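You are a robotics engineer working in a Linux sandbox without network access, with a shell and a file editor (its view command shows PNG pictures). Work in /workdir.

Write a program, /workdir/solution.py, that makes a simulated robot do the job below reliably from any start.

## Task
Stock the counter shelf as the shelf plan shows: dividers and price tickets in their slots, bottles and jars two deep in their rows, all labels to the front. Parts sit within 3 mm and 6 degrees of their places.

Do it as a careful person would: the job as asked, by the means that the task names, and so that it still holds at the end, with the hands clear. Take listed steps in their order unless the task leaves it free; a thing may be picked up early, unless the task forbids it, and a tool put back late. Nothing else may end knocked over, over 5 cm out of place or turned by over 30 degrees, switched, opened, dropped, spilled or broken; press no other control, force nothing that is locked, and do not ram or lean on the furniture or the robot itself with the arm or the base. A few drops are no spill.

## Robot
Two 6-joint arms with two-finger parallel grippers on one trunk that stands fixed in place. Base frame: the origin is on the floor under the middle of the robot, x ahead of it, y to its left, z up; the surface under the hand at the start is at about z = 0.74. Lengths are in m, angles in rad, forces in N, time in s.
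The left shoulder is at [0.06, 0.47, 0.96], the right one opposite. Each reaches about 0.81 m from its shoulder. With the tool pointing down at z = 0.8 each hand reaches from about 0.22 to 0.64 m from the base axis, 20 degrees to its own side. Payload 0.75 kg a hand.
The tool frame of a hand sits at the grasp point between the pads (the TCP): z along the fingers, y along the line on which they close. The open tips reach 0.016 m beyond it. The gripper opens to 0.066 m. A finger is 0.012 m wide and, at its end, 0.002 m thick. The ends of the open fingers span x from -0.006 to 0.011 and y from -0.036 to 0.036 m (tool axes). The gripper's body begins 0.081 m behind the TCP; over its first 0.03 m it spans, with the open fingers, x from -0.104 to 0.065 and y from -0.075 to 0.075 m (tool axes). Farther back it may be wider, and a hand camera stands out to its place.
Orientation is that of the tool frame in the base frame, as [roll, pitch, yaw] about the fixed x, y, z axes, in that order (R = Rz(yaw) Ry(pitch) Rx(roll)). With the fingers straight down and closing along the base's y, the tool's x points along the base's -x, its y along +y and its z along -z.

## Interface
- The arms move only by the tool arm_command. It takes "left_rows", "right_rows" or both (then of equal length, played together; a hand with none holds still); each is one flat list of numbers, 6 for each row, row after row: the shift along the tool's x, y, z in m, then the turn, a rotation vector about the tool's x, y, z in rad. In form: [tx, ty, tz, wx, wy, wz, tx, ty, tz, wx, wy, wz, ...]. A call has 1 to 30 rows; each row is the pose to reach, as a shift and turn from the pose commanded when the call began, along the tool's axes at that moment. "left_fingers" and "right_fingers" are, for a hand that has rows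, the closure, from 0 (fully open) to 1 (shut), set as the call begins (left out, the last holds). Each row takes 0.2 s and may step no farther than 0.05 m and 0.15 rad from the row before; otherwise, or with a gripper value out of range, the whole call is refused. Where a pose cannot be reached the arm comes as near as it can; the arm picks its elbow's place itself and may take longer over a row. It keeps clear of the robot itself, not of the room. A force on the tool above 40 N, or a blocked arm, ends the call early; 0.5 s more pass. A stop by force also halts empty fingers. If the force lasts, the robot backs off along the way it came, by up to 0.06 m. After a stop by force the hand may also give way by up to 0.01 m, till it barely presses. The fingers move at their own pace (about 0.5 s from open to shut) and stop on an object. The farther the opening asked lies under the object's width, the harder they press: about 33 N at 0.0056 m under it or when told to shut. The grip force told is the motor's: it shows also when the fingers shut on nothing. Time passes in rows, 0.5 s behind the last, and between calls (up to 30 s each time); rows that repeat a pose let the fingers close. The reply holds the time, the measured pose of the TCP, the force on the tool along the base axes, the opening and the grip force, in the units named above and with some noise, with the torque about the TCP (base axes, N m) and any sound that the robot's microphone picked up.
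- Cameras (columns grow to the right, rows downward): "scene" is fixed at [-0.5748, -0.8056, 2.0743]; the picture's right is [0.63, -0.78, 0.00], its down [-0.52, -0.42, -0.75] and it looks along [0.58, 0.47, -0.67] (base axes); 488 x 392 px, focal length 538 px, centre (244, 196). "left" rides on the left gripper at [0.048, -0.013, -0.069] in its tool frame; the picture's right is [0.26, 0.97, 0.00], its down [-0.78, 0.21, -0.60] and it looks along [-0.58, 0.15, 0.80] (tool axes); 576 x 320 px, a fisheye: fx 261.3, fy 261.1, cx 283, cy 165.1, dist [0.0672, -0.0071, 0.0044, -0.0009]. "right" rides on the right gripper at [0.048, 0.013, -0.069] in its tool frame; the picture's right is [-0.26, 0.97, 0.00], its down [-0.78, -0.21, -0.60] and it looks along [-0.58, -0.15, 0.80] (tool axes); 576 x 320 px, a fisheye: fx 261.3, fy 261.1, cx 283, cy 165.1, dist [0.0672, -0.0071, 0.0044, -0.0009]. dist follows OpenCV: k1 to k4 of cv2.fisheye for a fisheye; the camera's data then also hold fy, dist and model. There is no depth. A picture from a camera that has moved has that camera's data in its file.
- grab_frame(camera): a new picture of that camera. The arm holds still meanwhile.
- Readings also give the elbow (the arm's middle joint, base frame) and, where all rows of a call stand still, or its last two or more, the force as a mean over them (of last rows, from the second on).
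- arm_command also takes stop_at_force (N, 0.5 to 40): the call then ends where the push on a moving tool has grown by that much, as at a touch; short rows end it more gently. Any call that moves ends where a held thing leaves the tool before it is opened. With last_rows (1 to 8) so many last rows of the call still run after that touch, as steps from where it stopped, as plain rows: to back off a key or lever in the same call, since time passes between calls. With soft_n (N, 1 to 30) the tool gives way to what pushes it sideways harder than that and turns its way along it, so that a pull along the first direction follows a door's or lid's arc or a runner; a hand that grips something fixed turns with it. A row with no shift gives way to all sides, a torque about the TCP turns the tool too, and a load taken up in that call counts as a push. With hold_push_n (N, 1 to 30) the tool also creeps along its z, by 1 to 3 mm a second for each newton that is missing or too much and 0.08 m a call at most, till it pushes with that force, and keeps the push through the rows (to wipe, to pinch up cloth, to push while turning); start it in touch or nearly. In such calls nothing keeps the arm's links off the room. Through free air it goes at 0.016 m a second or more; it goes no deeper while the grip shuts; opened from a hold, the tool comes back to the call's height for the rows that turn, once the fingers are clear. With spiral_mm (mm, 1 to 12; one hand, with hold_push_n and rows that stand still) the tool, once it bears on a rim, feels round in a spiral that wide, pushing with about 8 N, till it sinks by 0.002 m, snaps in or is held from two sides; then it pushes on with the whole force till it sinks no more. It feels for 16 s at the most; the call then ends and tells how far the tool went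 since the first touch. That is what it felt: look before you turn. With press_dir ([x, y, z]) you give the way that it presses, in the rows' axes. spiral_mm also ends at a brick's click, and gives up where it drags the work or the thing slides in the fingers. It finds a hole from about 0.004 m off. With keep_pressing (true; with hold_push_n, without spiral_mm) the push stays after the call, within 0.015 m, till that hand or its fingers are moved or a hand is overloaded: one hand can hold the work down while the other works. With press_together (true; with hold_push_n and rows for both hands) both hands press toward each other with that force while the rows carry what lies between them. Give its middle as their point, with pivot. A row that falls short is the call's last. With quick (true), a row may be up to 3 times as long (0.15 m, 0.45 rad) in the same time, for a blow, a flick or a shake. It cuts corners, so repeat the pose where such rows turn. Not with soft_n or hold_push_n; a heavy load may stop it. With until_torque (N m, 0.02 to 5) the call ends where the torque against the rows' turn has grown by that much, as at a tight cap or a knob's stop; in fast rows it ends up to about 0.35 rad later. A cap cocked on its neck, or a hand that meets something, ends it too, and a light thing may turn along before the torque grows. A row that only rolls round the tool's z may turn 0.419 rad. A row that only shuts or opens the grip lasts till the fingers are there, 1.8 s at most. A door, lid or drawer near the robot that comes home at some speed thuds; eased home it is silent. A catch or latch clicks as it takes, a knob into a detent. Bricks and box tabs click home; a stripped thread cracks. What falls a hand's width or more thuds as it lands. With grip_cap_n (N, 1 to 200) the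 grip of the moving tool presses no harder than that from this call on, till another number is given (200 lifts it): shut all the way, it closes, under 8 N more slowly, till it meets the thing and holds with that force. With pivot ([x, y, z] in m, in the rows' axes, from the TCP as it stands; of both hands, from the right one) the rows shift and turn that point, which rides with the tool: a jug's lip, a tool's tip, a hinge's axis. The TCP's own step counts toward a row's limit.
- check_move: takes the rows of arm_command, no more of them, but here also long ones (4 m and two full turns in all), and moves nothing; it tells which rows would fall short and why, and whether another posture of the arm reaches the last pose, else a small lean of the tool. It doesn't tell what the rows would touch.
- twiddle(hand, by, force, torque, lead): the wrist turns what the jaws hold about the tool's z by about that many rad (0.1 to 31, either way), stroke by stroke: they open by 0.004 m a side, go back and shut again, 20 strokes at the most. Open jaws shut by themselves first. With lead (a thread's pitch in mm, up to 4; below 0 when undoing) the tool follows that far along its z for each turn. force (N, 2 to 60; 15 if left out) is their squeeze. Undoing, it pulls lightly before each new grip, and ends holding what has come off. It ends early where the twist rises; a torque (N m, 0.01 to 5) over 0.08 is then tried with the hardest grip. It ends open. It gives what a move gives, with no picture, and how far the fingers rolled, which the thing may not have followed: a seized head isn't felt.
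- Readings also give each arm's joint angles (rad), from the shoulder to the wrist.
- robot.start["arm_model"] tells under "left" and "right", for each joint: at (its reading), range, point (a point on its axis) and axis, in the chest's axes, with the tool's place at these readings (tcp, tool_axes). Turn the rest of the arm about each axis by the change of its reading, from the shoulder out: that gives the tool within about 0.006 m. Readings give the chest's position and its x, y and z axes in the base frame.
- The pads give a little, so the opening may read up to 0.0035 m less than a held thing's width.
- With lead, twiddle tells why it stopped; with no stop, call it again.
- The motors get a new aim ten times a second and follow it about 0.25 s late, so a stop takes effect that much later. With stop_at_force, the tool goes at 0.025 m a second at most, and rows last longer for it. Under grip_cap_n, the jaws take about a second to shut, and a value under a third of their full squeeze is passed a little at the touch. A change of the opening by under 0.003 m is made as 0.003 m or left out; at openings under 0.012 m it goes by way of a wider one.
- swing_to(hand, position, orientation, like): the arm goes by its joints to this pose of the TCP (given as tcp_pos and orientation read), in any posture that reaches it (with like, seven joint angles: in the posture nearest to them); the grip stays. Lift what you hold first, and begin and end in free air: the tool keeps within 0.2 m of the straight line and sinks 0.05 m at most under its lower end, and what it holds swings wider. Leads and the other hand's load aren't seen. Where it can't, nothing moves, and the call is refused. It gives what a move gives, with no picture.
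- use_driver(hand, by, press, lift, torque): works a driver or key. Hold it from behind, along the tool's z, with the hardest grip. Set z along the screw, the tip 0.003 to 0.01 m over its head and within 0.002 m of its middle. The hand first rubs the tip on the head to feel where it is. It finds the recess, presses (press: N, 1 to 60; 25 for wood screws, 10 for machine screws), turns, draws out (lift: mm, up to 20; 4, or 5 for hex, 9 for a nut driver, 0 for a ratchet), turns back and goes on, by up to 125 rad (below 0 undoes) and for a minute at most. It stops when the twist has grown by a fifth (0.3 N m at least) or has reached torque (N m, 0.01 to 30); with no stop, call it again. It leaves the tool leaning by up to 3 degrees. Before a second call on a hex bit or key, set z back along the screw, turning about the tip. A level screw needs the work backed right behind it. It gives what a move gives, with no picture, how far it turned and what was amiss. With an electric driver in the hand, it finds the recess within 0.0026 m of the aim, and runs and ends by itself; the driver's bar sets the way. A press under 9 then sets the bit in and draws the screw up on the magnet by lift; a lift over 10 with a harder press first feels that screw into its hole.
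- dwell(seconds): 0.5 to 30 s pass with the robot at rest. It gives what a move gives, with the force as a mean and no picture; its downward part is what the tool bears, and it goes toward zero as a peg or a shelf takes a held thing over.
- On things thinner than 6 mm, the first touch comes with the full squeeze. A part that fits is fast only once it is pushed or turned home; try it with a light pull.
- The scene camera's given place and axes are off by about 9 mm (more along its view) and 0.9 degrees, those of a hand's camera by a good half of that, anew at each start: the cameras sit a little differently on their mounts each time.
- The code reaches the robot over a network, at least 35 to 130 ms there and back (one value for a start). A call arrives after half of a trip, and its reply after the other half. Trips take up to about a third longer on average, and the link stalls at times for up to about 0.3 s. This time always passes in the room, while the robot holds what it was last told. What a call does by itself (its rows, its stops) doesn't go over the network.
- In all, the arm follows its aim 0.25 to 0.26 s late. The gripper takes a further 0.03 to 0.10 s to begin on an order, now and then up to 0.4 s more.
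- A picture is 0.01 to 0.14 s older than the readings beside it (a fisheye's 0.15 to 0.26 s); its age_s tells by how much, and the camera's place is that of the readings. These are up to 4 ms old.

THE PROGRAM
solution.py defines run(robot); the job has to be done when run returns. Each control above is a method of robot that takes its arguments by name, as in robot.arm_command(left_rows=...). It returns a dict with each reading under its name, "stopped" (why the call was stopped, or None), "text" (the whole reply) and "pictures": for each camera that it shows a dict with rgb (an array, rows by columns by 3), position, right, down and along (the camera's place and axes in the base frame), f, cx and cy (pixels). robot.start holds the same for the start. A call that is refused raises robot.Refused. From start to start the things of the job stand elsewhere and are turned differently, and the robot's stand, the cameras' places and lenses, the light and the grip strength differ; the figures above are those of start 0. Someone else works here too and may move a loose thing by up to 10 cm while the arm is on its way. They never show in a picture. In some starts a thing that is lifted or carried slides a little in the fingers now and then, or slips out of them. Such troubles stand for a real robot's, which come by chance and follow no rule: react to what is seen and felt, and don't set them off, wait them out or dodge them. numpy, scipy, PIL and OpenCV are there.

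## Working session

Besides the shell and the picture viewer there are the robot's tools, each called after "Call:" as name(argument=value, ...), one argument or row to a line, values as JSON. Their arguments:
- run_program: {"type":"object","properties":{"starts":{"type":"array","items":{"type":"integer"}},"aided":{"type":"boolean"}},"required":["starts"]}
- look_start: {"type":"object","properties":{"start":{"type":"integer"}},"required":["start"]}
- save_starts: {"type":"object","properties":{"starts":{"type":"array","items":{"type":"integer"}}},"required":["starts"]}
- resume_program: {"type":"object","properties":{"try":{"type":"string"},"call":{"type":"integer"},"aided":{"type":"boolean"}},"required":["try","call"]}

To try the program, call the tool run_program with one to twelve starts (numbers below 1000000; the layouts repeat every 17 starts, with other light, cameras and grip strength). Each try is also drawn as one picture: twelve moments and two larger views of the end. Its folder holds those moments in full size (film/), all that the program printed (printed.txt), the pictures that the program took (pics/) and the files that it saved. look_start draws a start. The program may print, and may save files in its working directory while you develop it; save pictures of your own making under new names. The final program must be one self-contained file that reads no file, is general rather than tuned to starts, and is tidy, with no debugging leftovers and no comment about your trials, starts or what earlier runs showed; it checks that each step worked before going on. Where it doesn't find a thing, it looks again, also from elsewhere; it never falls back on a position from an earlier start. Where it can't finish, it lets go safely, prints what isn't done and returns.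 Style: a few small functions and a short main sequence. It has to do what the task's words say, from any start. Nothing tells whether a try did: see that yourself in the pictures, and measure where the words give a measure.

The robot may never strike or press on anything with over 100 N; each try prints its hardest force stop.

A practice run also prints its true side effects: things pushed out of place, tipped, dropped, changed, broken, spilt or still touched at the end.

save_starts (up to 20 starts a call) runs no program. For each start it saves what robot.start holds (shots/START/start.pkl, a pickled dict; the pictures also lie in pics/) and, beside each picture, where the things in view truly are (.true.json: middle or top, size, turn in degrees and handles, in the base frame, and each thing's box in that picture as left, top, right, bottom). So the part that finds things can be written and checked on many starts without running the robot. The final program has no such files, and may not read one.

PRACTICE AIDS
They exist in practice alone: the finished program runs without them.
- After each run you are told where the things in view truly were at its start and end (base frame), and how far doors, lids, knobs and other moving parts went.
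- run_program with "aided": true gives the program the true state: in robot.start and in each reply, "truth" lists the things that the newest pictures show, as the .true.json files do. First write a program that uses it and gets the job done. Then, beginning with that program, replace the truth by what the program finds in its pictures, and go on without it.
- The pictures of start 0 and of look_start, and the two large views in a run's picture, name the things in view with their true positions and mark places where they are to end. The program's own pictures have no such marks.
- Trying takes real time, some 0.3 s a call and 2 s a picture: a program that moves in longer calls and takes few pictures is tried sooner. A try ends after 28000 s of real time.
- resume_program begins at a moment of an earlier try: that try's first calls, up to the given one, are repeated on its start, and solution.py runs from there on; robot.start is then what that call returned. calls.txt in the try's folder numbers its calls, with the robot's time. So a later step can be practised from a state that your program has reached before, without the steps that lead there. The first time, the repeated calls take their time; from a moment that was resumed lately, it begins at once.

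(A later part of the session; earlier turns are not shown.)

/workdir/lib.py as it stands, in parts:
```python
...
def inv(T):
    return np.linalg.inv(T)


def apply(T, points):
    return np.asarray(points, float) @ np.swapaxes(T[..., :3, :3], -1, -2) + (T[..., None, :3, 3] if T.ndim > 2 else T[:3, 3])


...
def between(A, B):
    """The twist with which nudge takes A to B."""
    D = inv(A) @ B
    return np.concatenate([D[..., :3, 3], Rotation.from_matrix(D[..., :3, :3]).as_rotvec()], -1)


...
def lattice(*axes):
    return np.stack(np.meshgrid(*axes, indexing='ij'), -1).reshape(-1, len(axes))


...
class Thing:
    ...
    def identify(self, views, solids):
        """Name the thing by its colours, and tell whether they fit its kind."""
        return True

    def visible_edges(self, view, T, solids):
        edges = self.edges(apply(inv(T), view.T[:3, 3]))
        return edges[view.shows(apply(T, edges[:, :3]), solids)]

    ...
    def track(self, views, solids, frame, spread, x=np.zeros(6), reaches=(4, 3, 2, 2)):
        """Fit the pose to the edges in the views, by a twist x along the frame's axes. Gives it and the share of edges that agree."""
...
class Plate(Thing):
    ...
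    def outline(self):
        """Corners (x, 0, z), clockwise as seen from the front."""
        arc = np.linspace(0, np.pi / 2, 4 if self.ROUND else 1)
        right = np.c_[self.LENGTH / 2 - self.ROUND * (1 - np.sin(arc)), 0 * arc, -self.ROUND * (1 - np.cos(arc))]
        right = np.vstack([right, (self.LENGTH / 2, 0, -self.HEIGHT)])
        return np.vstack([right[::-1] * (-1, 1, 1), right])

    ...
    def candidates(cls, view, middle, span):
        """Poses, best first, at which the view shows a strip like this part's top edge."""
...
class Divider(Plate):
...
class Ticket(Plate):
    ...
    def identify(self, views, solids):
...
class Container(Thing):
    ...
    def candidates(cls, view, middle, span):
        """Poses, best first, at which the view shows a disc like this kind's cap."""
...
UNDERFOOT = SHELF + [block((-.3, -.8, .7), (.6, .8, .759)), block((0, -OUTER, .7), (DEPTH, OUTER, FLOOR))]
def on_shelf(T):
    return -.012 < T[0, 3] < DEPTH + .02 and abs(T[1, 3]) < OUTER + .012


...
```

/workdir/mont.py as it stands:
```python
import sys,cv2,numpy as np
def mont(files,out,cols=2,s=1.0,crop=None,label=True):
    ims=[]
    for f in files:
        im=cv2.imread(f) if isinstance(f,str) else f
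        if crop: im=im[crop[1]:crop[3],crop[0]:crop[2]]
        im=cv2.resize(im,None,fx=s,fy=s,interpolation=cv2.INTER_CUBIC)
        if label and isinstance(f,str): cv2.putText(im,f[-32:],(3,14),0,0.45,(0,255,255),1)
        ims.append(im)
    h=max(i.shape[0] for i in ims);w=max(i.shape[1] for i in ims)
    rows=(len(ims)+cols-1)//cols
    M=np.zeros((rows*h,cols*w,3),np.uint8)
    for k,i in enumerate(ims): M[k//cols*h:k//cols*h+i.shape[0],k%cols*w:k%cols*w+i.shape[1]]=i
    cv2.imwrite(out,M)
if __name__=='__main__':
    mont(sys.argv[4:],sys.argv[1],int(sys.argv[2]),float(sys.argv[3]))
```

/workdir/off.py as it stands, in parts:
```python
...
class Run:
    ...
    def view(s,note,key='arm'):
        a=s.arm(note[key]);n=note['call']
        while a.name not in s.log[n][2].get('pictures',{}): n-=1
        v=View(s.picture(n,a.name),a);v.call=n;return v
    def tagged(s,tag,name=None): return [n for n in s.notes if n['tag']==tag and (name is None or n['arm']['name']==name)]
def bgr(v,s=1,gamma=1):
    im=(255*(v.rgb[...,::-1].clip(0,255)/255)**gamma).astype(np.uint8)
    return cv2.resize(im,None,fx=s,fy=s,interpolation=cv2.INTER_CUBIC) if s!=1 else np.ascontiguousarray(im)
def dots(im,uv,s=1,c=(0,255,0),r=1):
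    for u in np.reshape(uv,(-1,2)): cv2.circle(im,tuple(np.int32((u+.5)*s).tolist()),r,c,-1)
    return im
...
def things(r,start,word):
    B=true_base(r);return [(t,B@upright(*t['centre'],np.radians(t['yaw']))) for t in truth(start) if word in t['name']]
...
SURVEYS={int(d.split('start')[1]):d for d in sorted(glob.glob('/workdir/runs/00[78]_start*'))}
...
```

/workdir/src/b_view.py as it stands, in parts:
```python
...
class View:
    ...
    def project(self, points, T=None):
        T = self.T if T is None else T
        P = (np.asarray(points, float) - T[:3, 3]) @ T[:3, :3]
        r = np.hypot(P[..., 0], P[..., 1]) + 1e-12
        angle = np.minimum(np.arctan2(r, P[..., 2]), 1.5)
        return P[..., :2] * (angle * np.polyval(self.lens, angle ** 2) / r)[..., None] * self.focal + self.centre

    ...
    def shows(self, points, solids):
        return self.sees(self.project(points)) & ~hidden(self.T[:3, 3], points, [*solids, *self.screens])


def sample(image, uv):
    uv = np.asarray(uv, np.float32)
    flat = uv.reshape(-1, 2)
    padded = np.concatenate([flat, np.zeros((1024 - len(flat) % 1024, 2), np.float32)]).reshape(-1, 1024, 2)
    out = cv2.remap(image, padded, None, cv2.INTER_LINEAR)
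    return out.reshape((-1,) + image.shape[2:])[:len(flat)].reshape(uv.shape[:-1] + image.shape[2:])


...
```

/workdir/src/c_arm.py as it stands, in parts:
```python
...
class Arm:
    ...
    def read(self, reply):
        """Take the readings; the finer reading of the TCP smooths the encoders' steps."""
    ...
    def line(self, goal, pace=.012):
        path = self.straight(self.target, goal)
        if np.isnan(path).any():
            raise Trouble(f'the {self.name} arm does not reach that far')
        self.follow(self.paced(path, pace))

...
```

View /workdir/tmp/a.png

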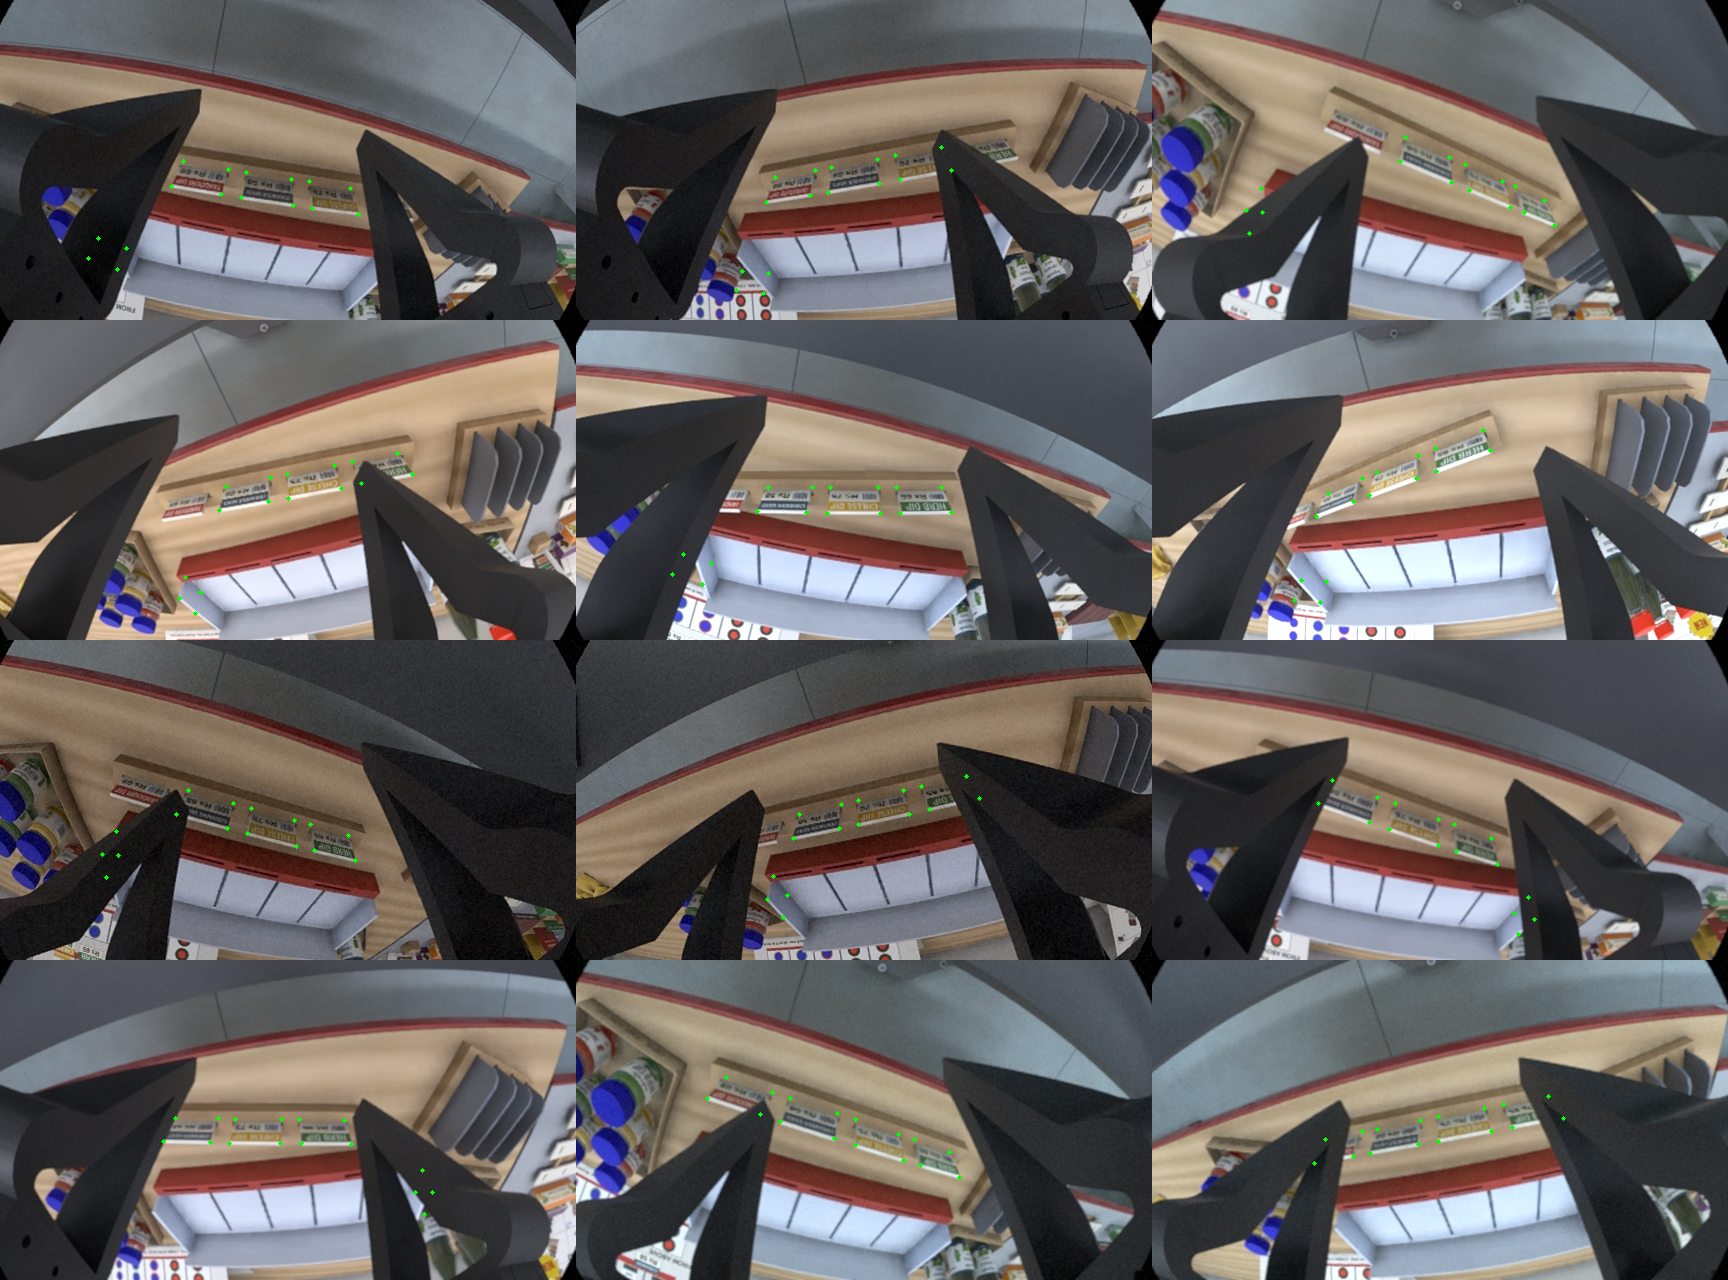

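```bash
cd /workdir && export OMP_NUM_THREADS=1 OPENBLAS_NUM_THREADS=1; cat > tmp/s2.py <<'E'
import sys;sys.path.insert(0,'/workdir')
from off import *
ims=[]
for s in 10,12,2:
    r=Run('011_start%d'%s)
    last={n['kind']:n for n in r.tagged('sort')};looks={n['call']:n for n in r.tagged('look')}
    for c in last['Divider']['views'][:2]:
        v=r.view(looks[c]);im=bgr(v,1,.8)
        for name,T in last['Divider']['found']: dots(im,v.project(apply(T,Divider(T).outline())),1,(0,255,0),1)
        ims.append(im)
    ims.append(bgr(r.view(looks[last['Jar']['views'][0]]),1,.8))
ims+=[bgr(r.view(n),1,.8) for n in r.tagged('look')[-8:-2]]
mont(ims,'/workdir/tmp/a.png',3)
E
rm -f tmp/a.png; python3 tmp/s2.py
```

```text
(no output)
```

View /workdir/tmp/a.png

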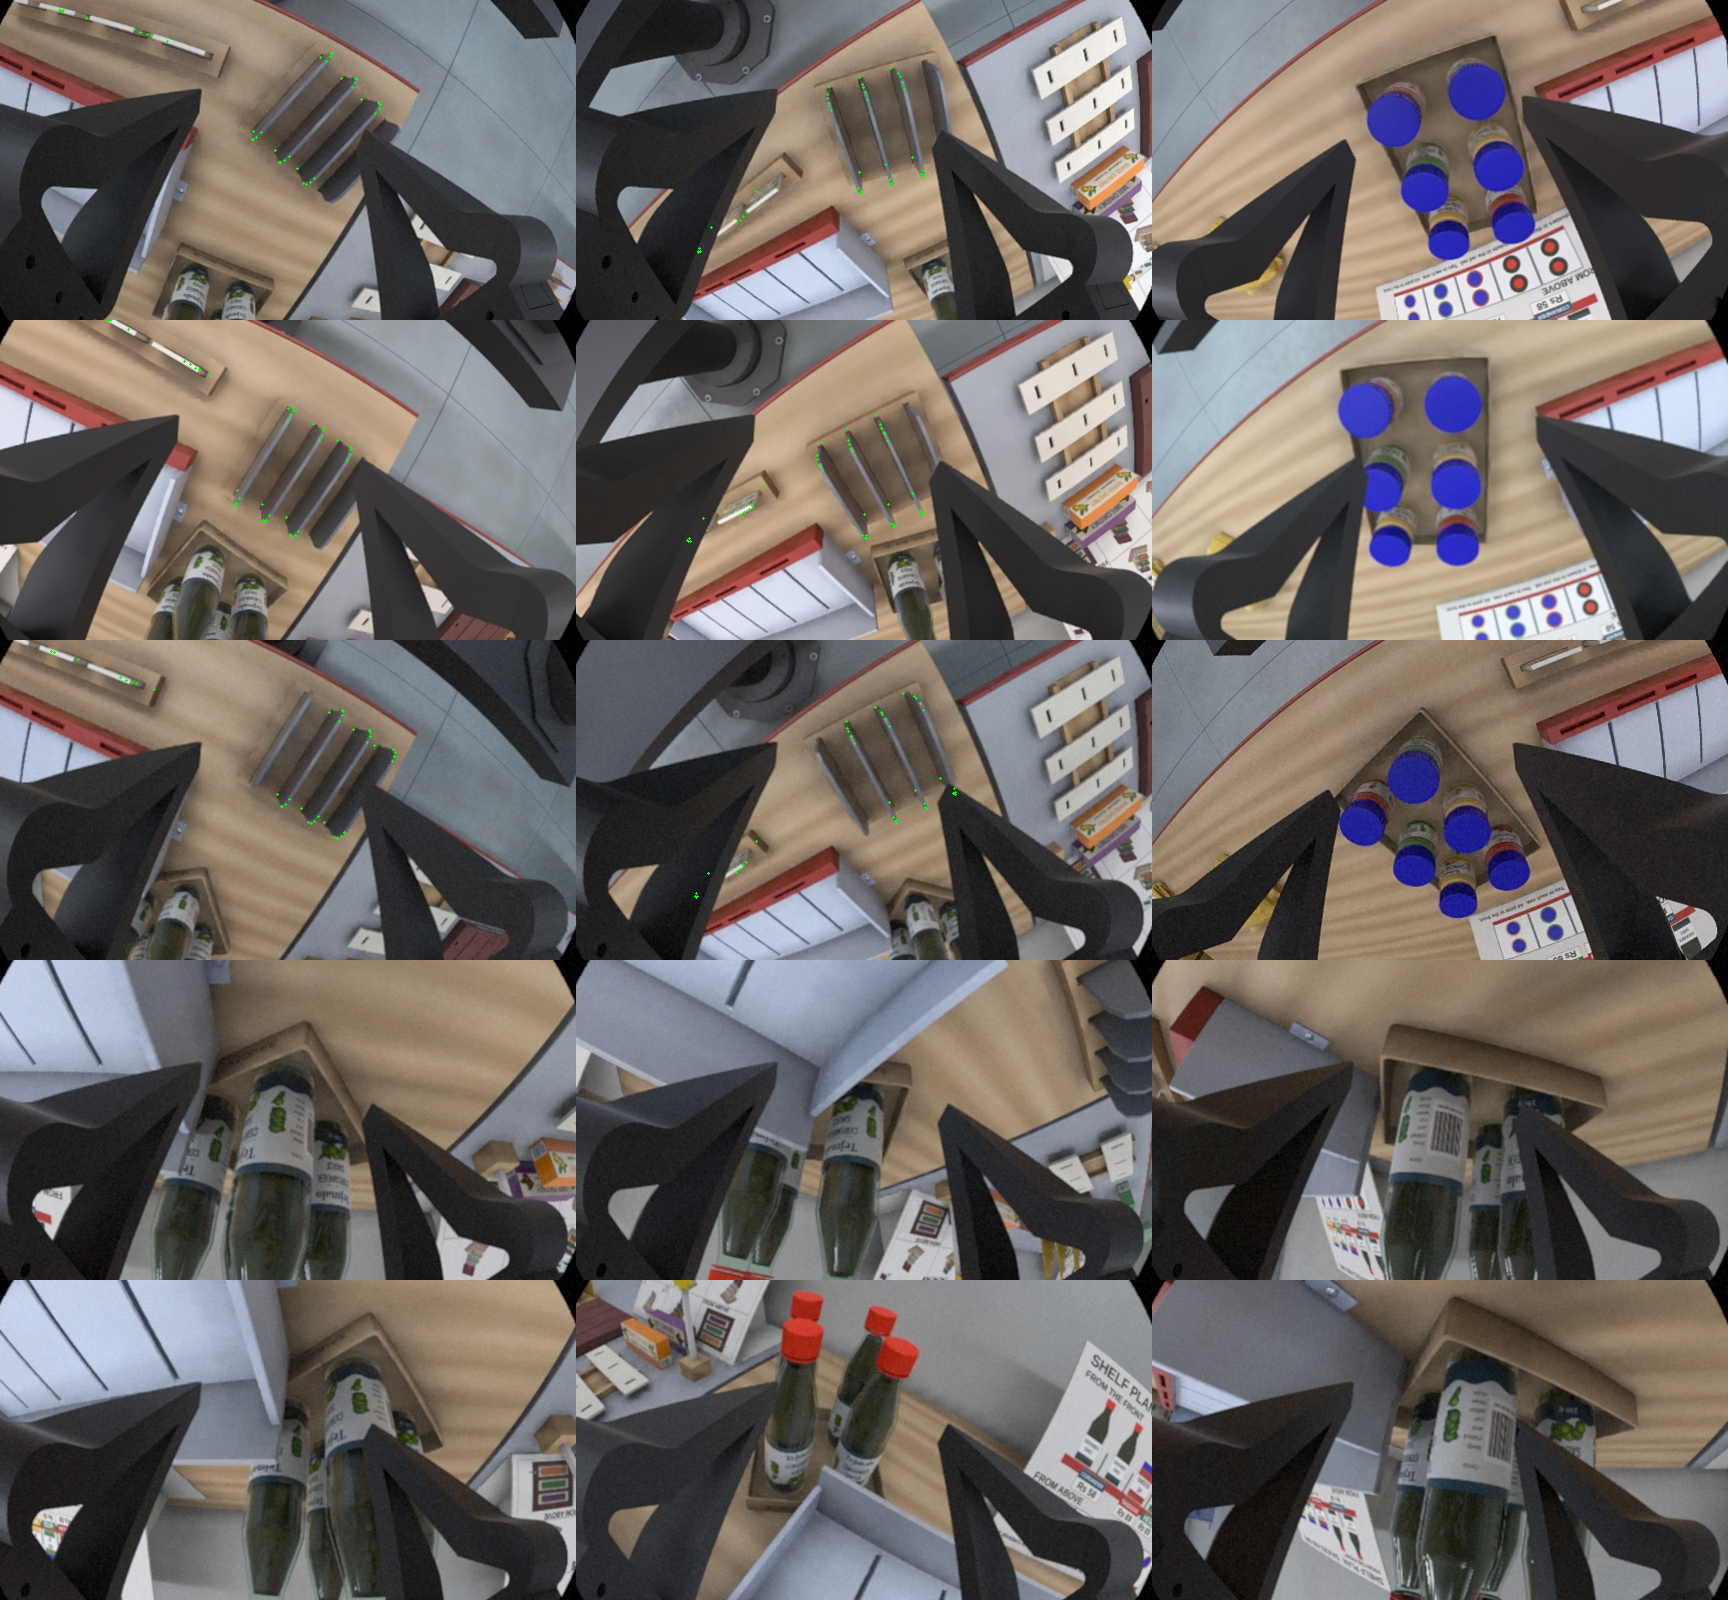

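```bash
cd /workdir && export OMP_NUM_THREADS=1 OPENBLAS_NUM_THREADS=1; cat > tmp/ed.py <<'E'
def sub(f,a,b,n=1):
    f='/workdir/'+f;s=open(f).read(); assert a in s,(f,a); open(f,'w').write(s.replace(a,b,n))
def cut(f,start,end,new):
    "replace from start up to (not including) end; end None = end of file"
    f='/workdir/'+f;s=open(f).read();i=s.index(start);j=len(s) if end is None else s.index(end,i+1);open(f,'w').write(s[:i]+new+s[j:])
E
cat > tmp/t3.py <<'E'
import sys;sys.path.insert(0,'/workdir')
from off import *
import time
np.set_printoptions(precision=2)
H={};F={}
def sets():
    for s,d in sorted(SURVEYS.items()):
        r=Run(d)
        yield s,r,Divider,[r.view(n) for t in('rack','rack2') for n in r.tagged(t)]
        yield s,r,Ticket,[r.view(n) for t in('tickets','tickets2') for n in r.tagged(t) if n['arm']['name']=='right']
    for d in sorted(glob.glob('/workdir/runs/011_*')):
        r=Run(d);last={n['kind']:n for n in r.tagged('sort')};looks={n['call']:n for n in r.tagged('look')}
        for k in Divider,Ticket: yield int(d.split('start')[1]),r,k,[r.view(looks[c]) for c in last[k.__name__]['views']]
def feats(p,views):
    x=np.linspace(-.4,.4,9)*p.LENGTH;out=[]
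    for pts in lattice(x,[0],[0]),lattice(x,[0],(-.007,-.012)),lattice(x,[0],(-.022,-.027,-.032)):
        P=apply(p.T,pts);c=[]
        for v in views:
            e=apply(inv(p.T),v.T[:3,3])
            if pts[0,2]==0 or abs(e[1])>.2*e[2]:
                Q=P+(0 if pts[0,2]==0 else p.T[:3,1]*np.sign(e[1])*p.THICK/2)
                c.append(np.log(sample(v.rgb,v.project(Q))[v.shows(Q,UNDERFOOT)]+10)-np.log(np.percentile(v.rgb[v.free>0].mean(-1),60)))
        c=np.vstack(c+[np.zeros((0,3))]);c=np.median(c,0) if len(c) else np.full(3,np.nan);out+=[c.mean(),c[2]-c[0]]
    return out
for s,r,cls,views in sets():
        th=things(r,s,cls.__name__.lower());found=[]
        for v in views:
            for T in cls.candidates(v,np.array(cls.SOUGHT_AT),.26)[:14]:
                if not on_shelf(T) and v.shows(apply(T,np.outer(np.linspace(-.4,.4,9)*cls.LENGTH,X)),UNDERFOOT).mean()>.6 and all((abs(between(o.T,T)[:2])>(.01,.006)).any() for o in found): found.append(cls(T))
        o='';hit=set()
        for p in found:
            p.identify(views,UNDERFOOT)
            p.T,share=p.track(views,UNDERFOOT,p.T,p.STANDING,reaches=(6,4,3,2,2));ok=p.identify(views,UNDERFOOT)
            cnt=sum(len(p.visible_edges(v,p.T,UNDERFOOT)) for v in views)
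            t,e=min(((t,between(T,p.T)) for t,T in th),key=lambda e:np.linalg.norm(e[1][:2]));true=np.linalg.norm(e[:2])<.013
            if true and cls is Ticket: H.setdefault(t['name'],[]).append(np.r_[p.dev[0],np.ptp(p.dev[1])])
            F.setdefault((cls.__name__,bool(true)),[]).append([share,cnt]+feats(p,views))
            if true: hit.add(tuple(t['centre']))
            if true or share>.5: o+=' %s%.0f/%d'%('T' if true else 'F',share*100,cnt)
        print(s,cls.__name__[0],len(found),len(hit),o)
for k,v in H.items(): print(k,np.median(v,0),np.percentile(v,10,0),np.percentile(v,90,0))
for k,v in F.items():
    v=np.array(v);v=v[(v[:,0]>.4)|k[1]];print(k,len(v));print(np.nanpercentile(v,[0,5,50,95,100],0))
pickle.dump((H,F),open('/workdir/tmp/pf.pkl','wb'))
E
python3 tmp/t3.py 2>&1 | cut -c1-170
```

```text
17 D 10 4  T79/171 T64/157 T77/174 T73/171 F57/164 F71/84
17 T 23 3  T82/116 T81/100 T73/113 F54/63 F53/47 F58/45 F54/112
18 D 14 4  T79/145 T72/145 T81/145 F61/62 F53/112 T78/107
18 T 21 4  T79/116 T84/106 T74/101 T84/63
19 D 10 4  T74/141 T79/143 T98/124 F59/153 F56/87 T82/107
19 T 6 3  T88/58 F56/63 T93/44 T81/37
20 D 11 4  T73/176 T81/176 T75/176 T72/171 F54/133 F51/111
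20 T 7 2  T89/63 T91/43
21 D 20 4  T76/140 T73/130 T44/103 T90/79 F51/181 T75/131 F53/148
21 T 21 4  T83/111 T84/116 T84/109 F58/53 F57/58 F57/75 T84/63
22 D 11 4  T74/160 T62/156 T67/153 T75/169
22 T 20 2  T83/106 F62/32 T82/109
24 D 17 4  T68/159 T87/153 T81/151 T77/100
24 T 22 2  T91/116 T83/77 F51/53
26 D 15 4  T72/157 T76/180 T68/180 T57/142 F52/164
26 T 20 3  T89/126 T92/77 F55/110 F54/52 T80/70 F63/107
27 D 13 4  T81/161 T72/139 T82/127 T75/168 F65/69 F52/87 F52/75
27 T 20 3  T88/121 T79/124 T68/49
28 D 19 4  T73/176 T86/175 T78/173 T59/105 F52/52 F57/78
28 T 8 2  T97/58 F70/53 T86/51 F68/53 F53/45
30 D 15 4  T85/158 T83/155 T73/153 T78/130
30 T 18 4  T82/116 T92/106 F59/116 T83/63 T78/93
31 D 12 4  T78/178 T87/176 T72/176 T64/169 F56/177 F61/58 F63/90 F57/174
31 T 18 3  T88/116 T83/75 T75/84 T29/94 F54/63 T38/88 F55/62
33 D 15 3  T83/139 T68/144 T88/139 F71/80
33 T 20 3  T90/121 F51/35 F60/121 F55/83 T82/95 T35/113 T80/55 F56/63
10 D 11 4  T79/177 T78/178 F68/128 T78/171 T34/114
10 T 19 3  T83/121 T67/101 T82/114 F62/48 F64/121
12 D 15 4  T73/176 T80/176 T75/176 F60/107 T52/90
12 T 21 4  T83/121 T82/83 T69/126 T48/126 T39/119 T71/108 T33/121
15 D 19 4  T65/176 T80/174 T80/178 T81/150
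15 T 18 3  T88/121 T86/121 T80/126 F69/42 F62/37 F52/63
2 D 10 4  F64/116 T65/175 T82/175 T85/175 F53/137 T73/129 T45/137
2 T 17 4  T86/121 T80/91 T84/100 T68/63 F51/63 F64/107
6 D 17 4  T60/179 T73/178 T75/175 T71/175
6 T 16 3  T80/179 T82/172 T55/169 T78/131 F56/85
8 D 14 4  T72/159 T78/168 T85/168 T75/168 F65/65 F51/87
8 T 19 3  T79/121 T78/91 T81/121 F62/53 F68/53 F57/27
coriander price ticket [-0.81 -0.75 -0.67  0.12] [-1.09 -0.95 -0.81  0.03] [-0.56 -0.52 -0.44  0.18]
cheese price ticket [-0.02 -0.18 -0.67  0.12] [-0.24 -0.35 -0.93  0.06] [ 0.06 -0.08 -0.37  0.21]
tandoori price ticket [-0.24 -0.88 -1.03  0.16] [-0.34 -1.2  -1.35  0.07] [-0.18 -0.49 -0.45  0.31]
herb price ticket [-0.8  -0.54 -0.85  0.09] [-0.93 -0.59 -0.94  0.05] [-0.42 -0.24 -0.39  0.14]
('Divider', True) 77
[[  0.34  79.    -0.56   0.03  -0.96  -0.26  -1.08  -0.35]
 [  0.56 104.6   -0.22   0.08  -0.86  -0.2   -1.01  -0.31]
 [  0.75 160.    -0.13   0.17  -0.74  -0.03  -0.86  -0.12]
 [  0.87 178.     0.01   0.26  -0.57   0.12  -0.7    0.03]
 [  0.98 180.     0.04   0.27  -0.54   0.15  -0.67   0.09]]
('Divider', False) 81
[[  0.4   50.    -1.    -0.86  -0.87  -1.36  -1.01  -0.99]
 [  0.4   62.    -0.46  -0.76  -0.73  -1.19  -0.7   -0.9 ]
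 [  0.46 149.    -0.12  -0.1   -0.42  -0.31  -0.17  -0.29]
 [  0.65 177.     0.65   0.06   0.04   0.01   0.04   0.1 ]
 [  0.71 184.     0.71   0.18   0.54   0.07   0.08   0.15]]
('Ticket', True) 65
[[  0.29  37.    -0.22  -0.38  -0.53  -0.69  -0.47  -0.5 ]
 [  0.38  49.4    0.14  -0.18  -0.5   -0.59  -0.39  -0.43]
 [  0.82 108.     0.56  -0.01  -0.25  -0.12  -0.19  -0.1 ]
 [  0.91 130.     0.68   0.05   0.05   0.11   0.05  -0.  ]
 [  0.97 179.     0.76   0.06   0.18   0.21   0.1    0.01]]
('Ticket', False) 93
[[  0.4   27.    -0.68  -0.85  -0.99  -1.15  -1.    -1.15]
 [  0.42  38.8   -0.48  -0.49  -0.74  -0.57  -0.64  -0.5 ]
 [  0.48  63.    -0.03  -0.25  -0.35  -0.38  -0.17  -0.35]
 [  0.64 121.     0.49   0.07   0.03   0.02   0.14  -0.08]
 [  0.7  126.     0.59   0.16   0.5    0.28   0.39   0.09]]
```

```bash
cd /workdir && export OMP_NUM_THREADS=1 OPENBLAS_NUM_THREADS=1; cat > tmp/s3.py <<'E'
import sys;sys.path.insert(0,'/workdir')
from off import *
ims=[]
for s in 22,24,15:
    if s in SURVEYS: r=Run(SURVEYS[s]);views=[r.view(n) for t in('tickets','tickets2') for n in r.tagged(t) if n['arm']['name']=='right']
    else:
        r=Run('011_start%d'%s);last={n['kind']:n for n in r.tagged('sort')};looks={n['call']:n for n in r.tagged('look')};views=[r.view(looks[c]) for c in last['Ticket']['views']]
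    for v in views[:2]:
        im=bgr(v,2,.8)
        for k,T in enumerate(Ticket.candidates(v,np.array(Ticket.SOUGHT_AT),.26)[:30]):
            uv=np.int32((v.project(apply(T,[(-.03,0,0),(.03,0,0)]))+.5)*2);cv2.line(im,tuple(uv[0].tolist()),tuple(uv[1].tolist()),(0,255,0),1);cv2.putText(im,str(k),tuple(uv.mean(0).astype(int).tolist()),0,.5,(255,0,255),2)
        ims.append(np.ascontiguousarray(im[60:560,150:1000]))
mont(ims,'/workdir/tmp/a.png',2)
E
rm -f tmp/a.png; python3 tmp/s3.py
```

```text
(no output)
```

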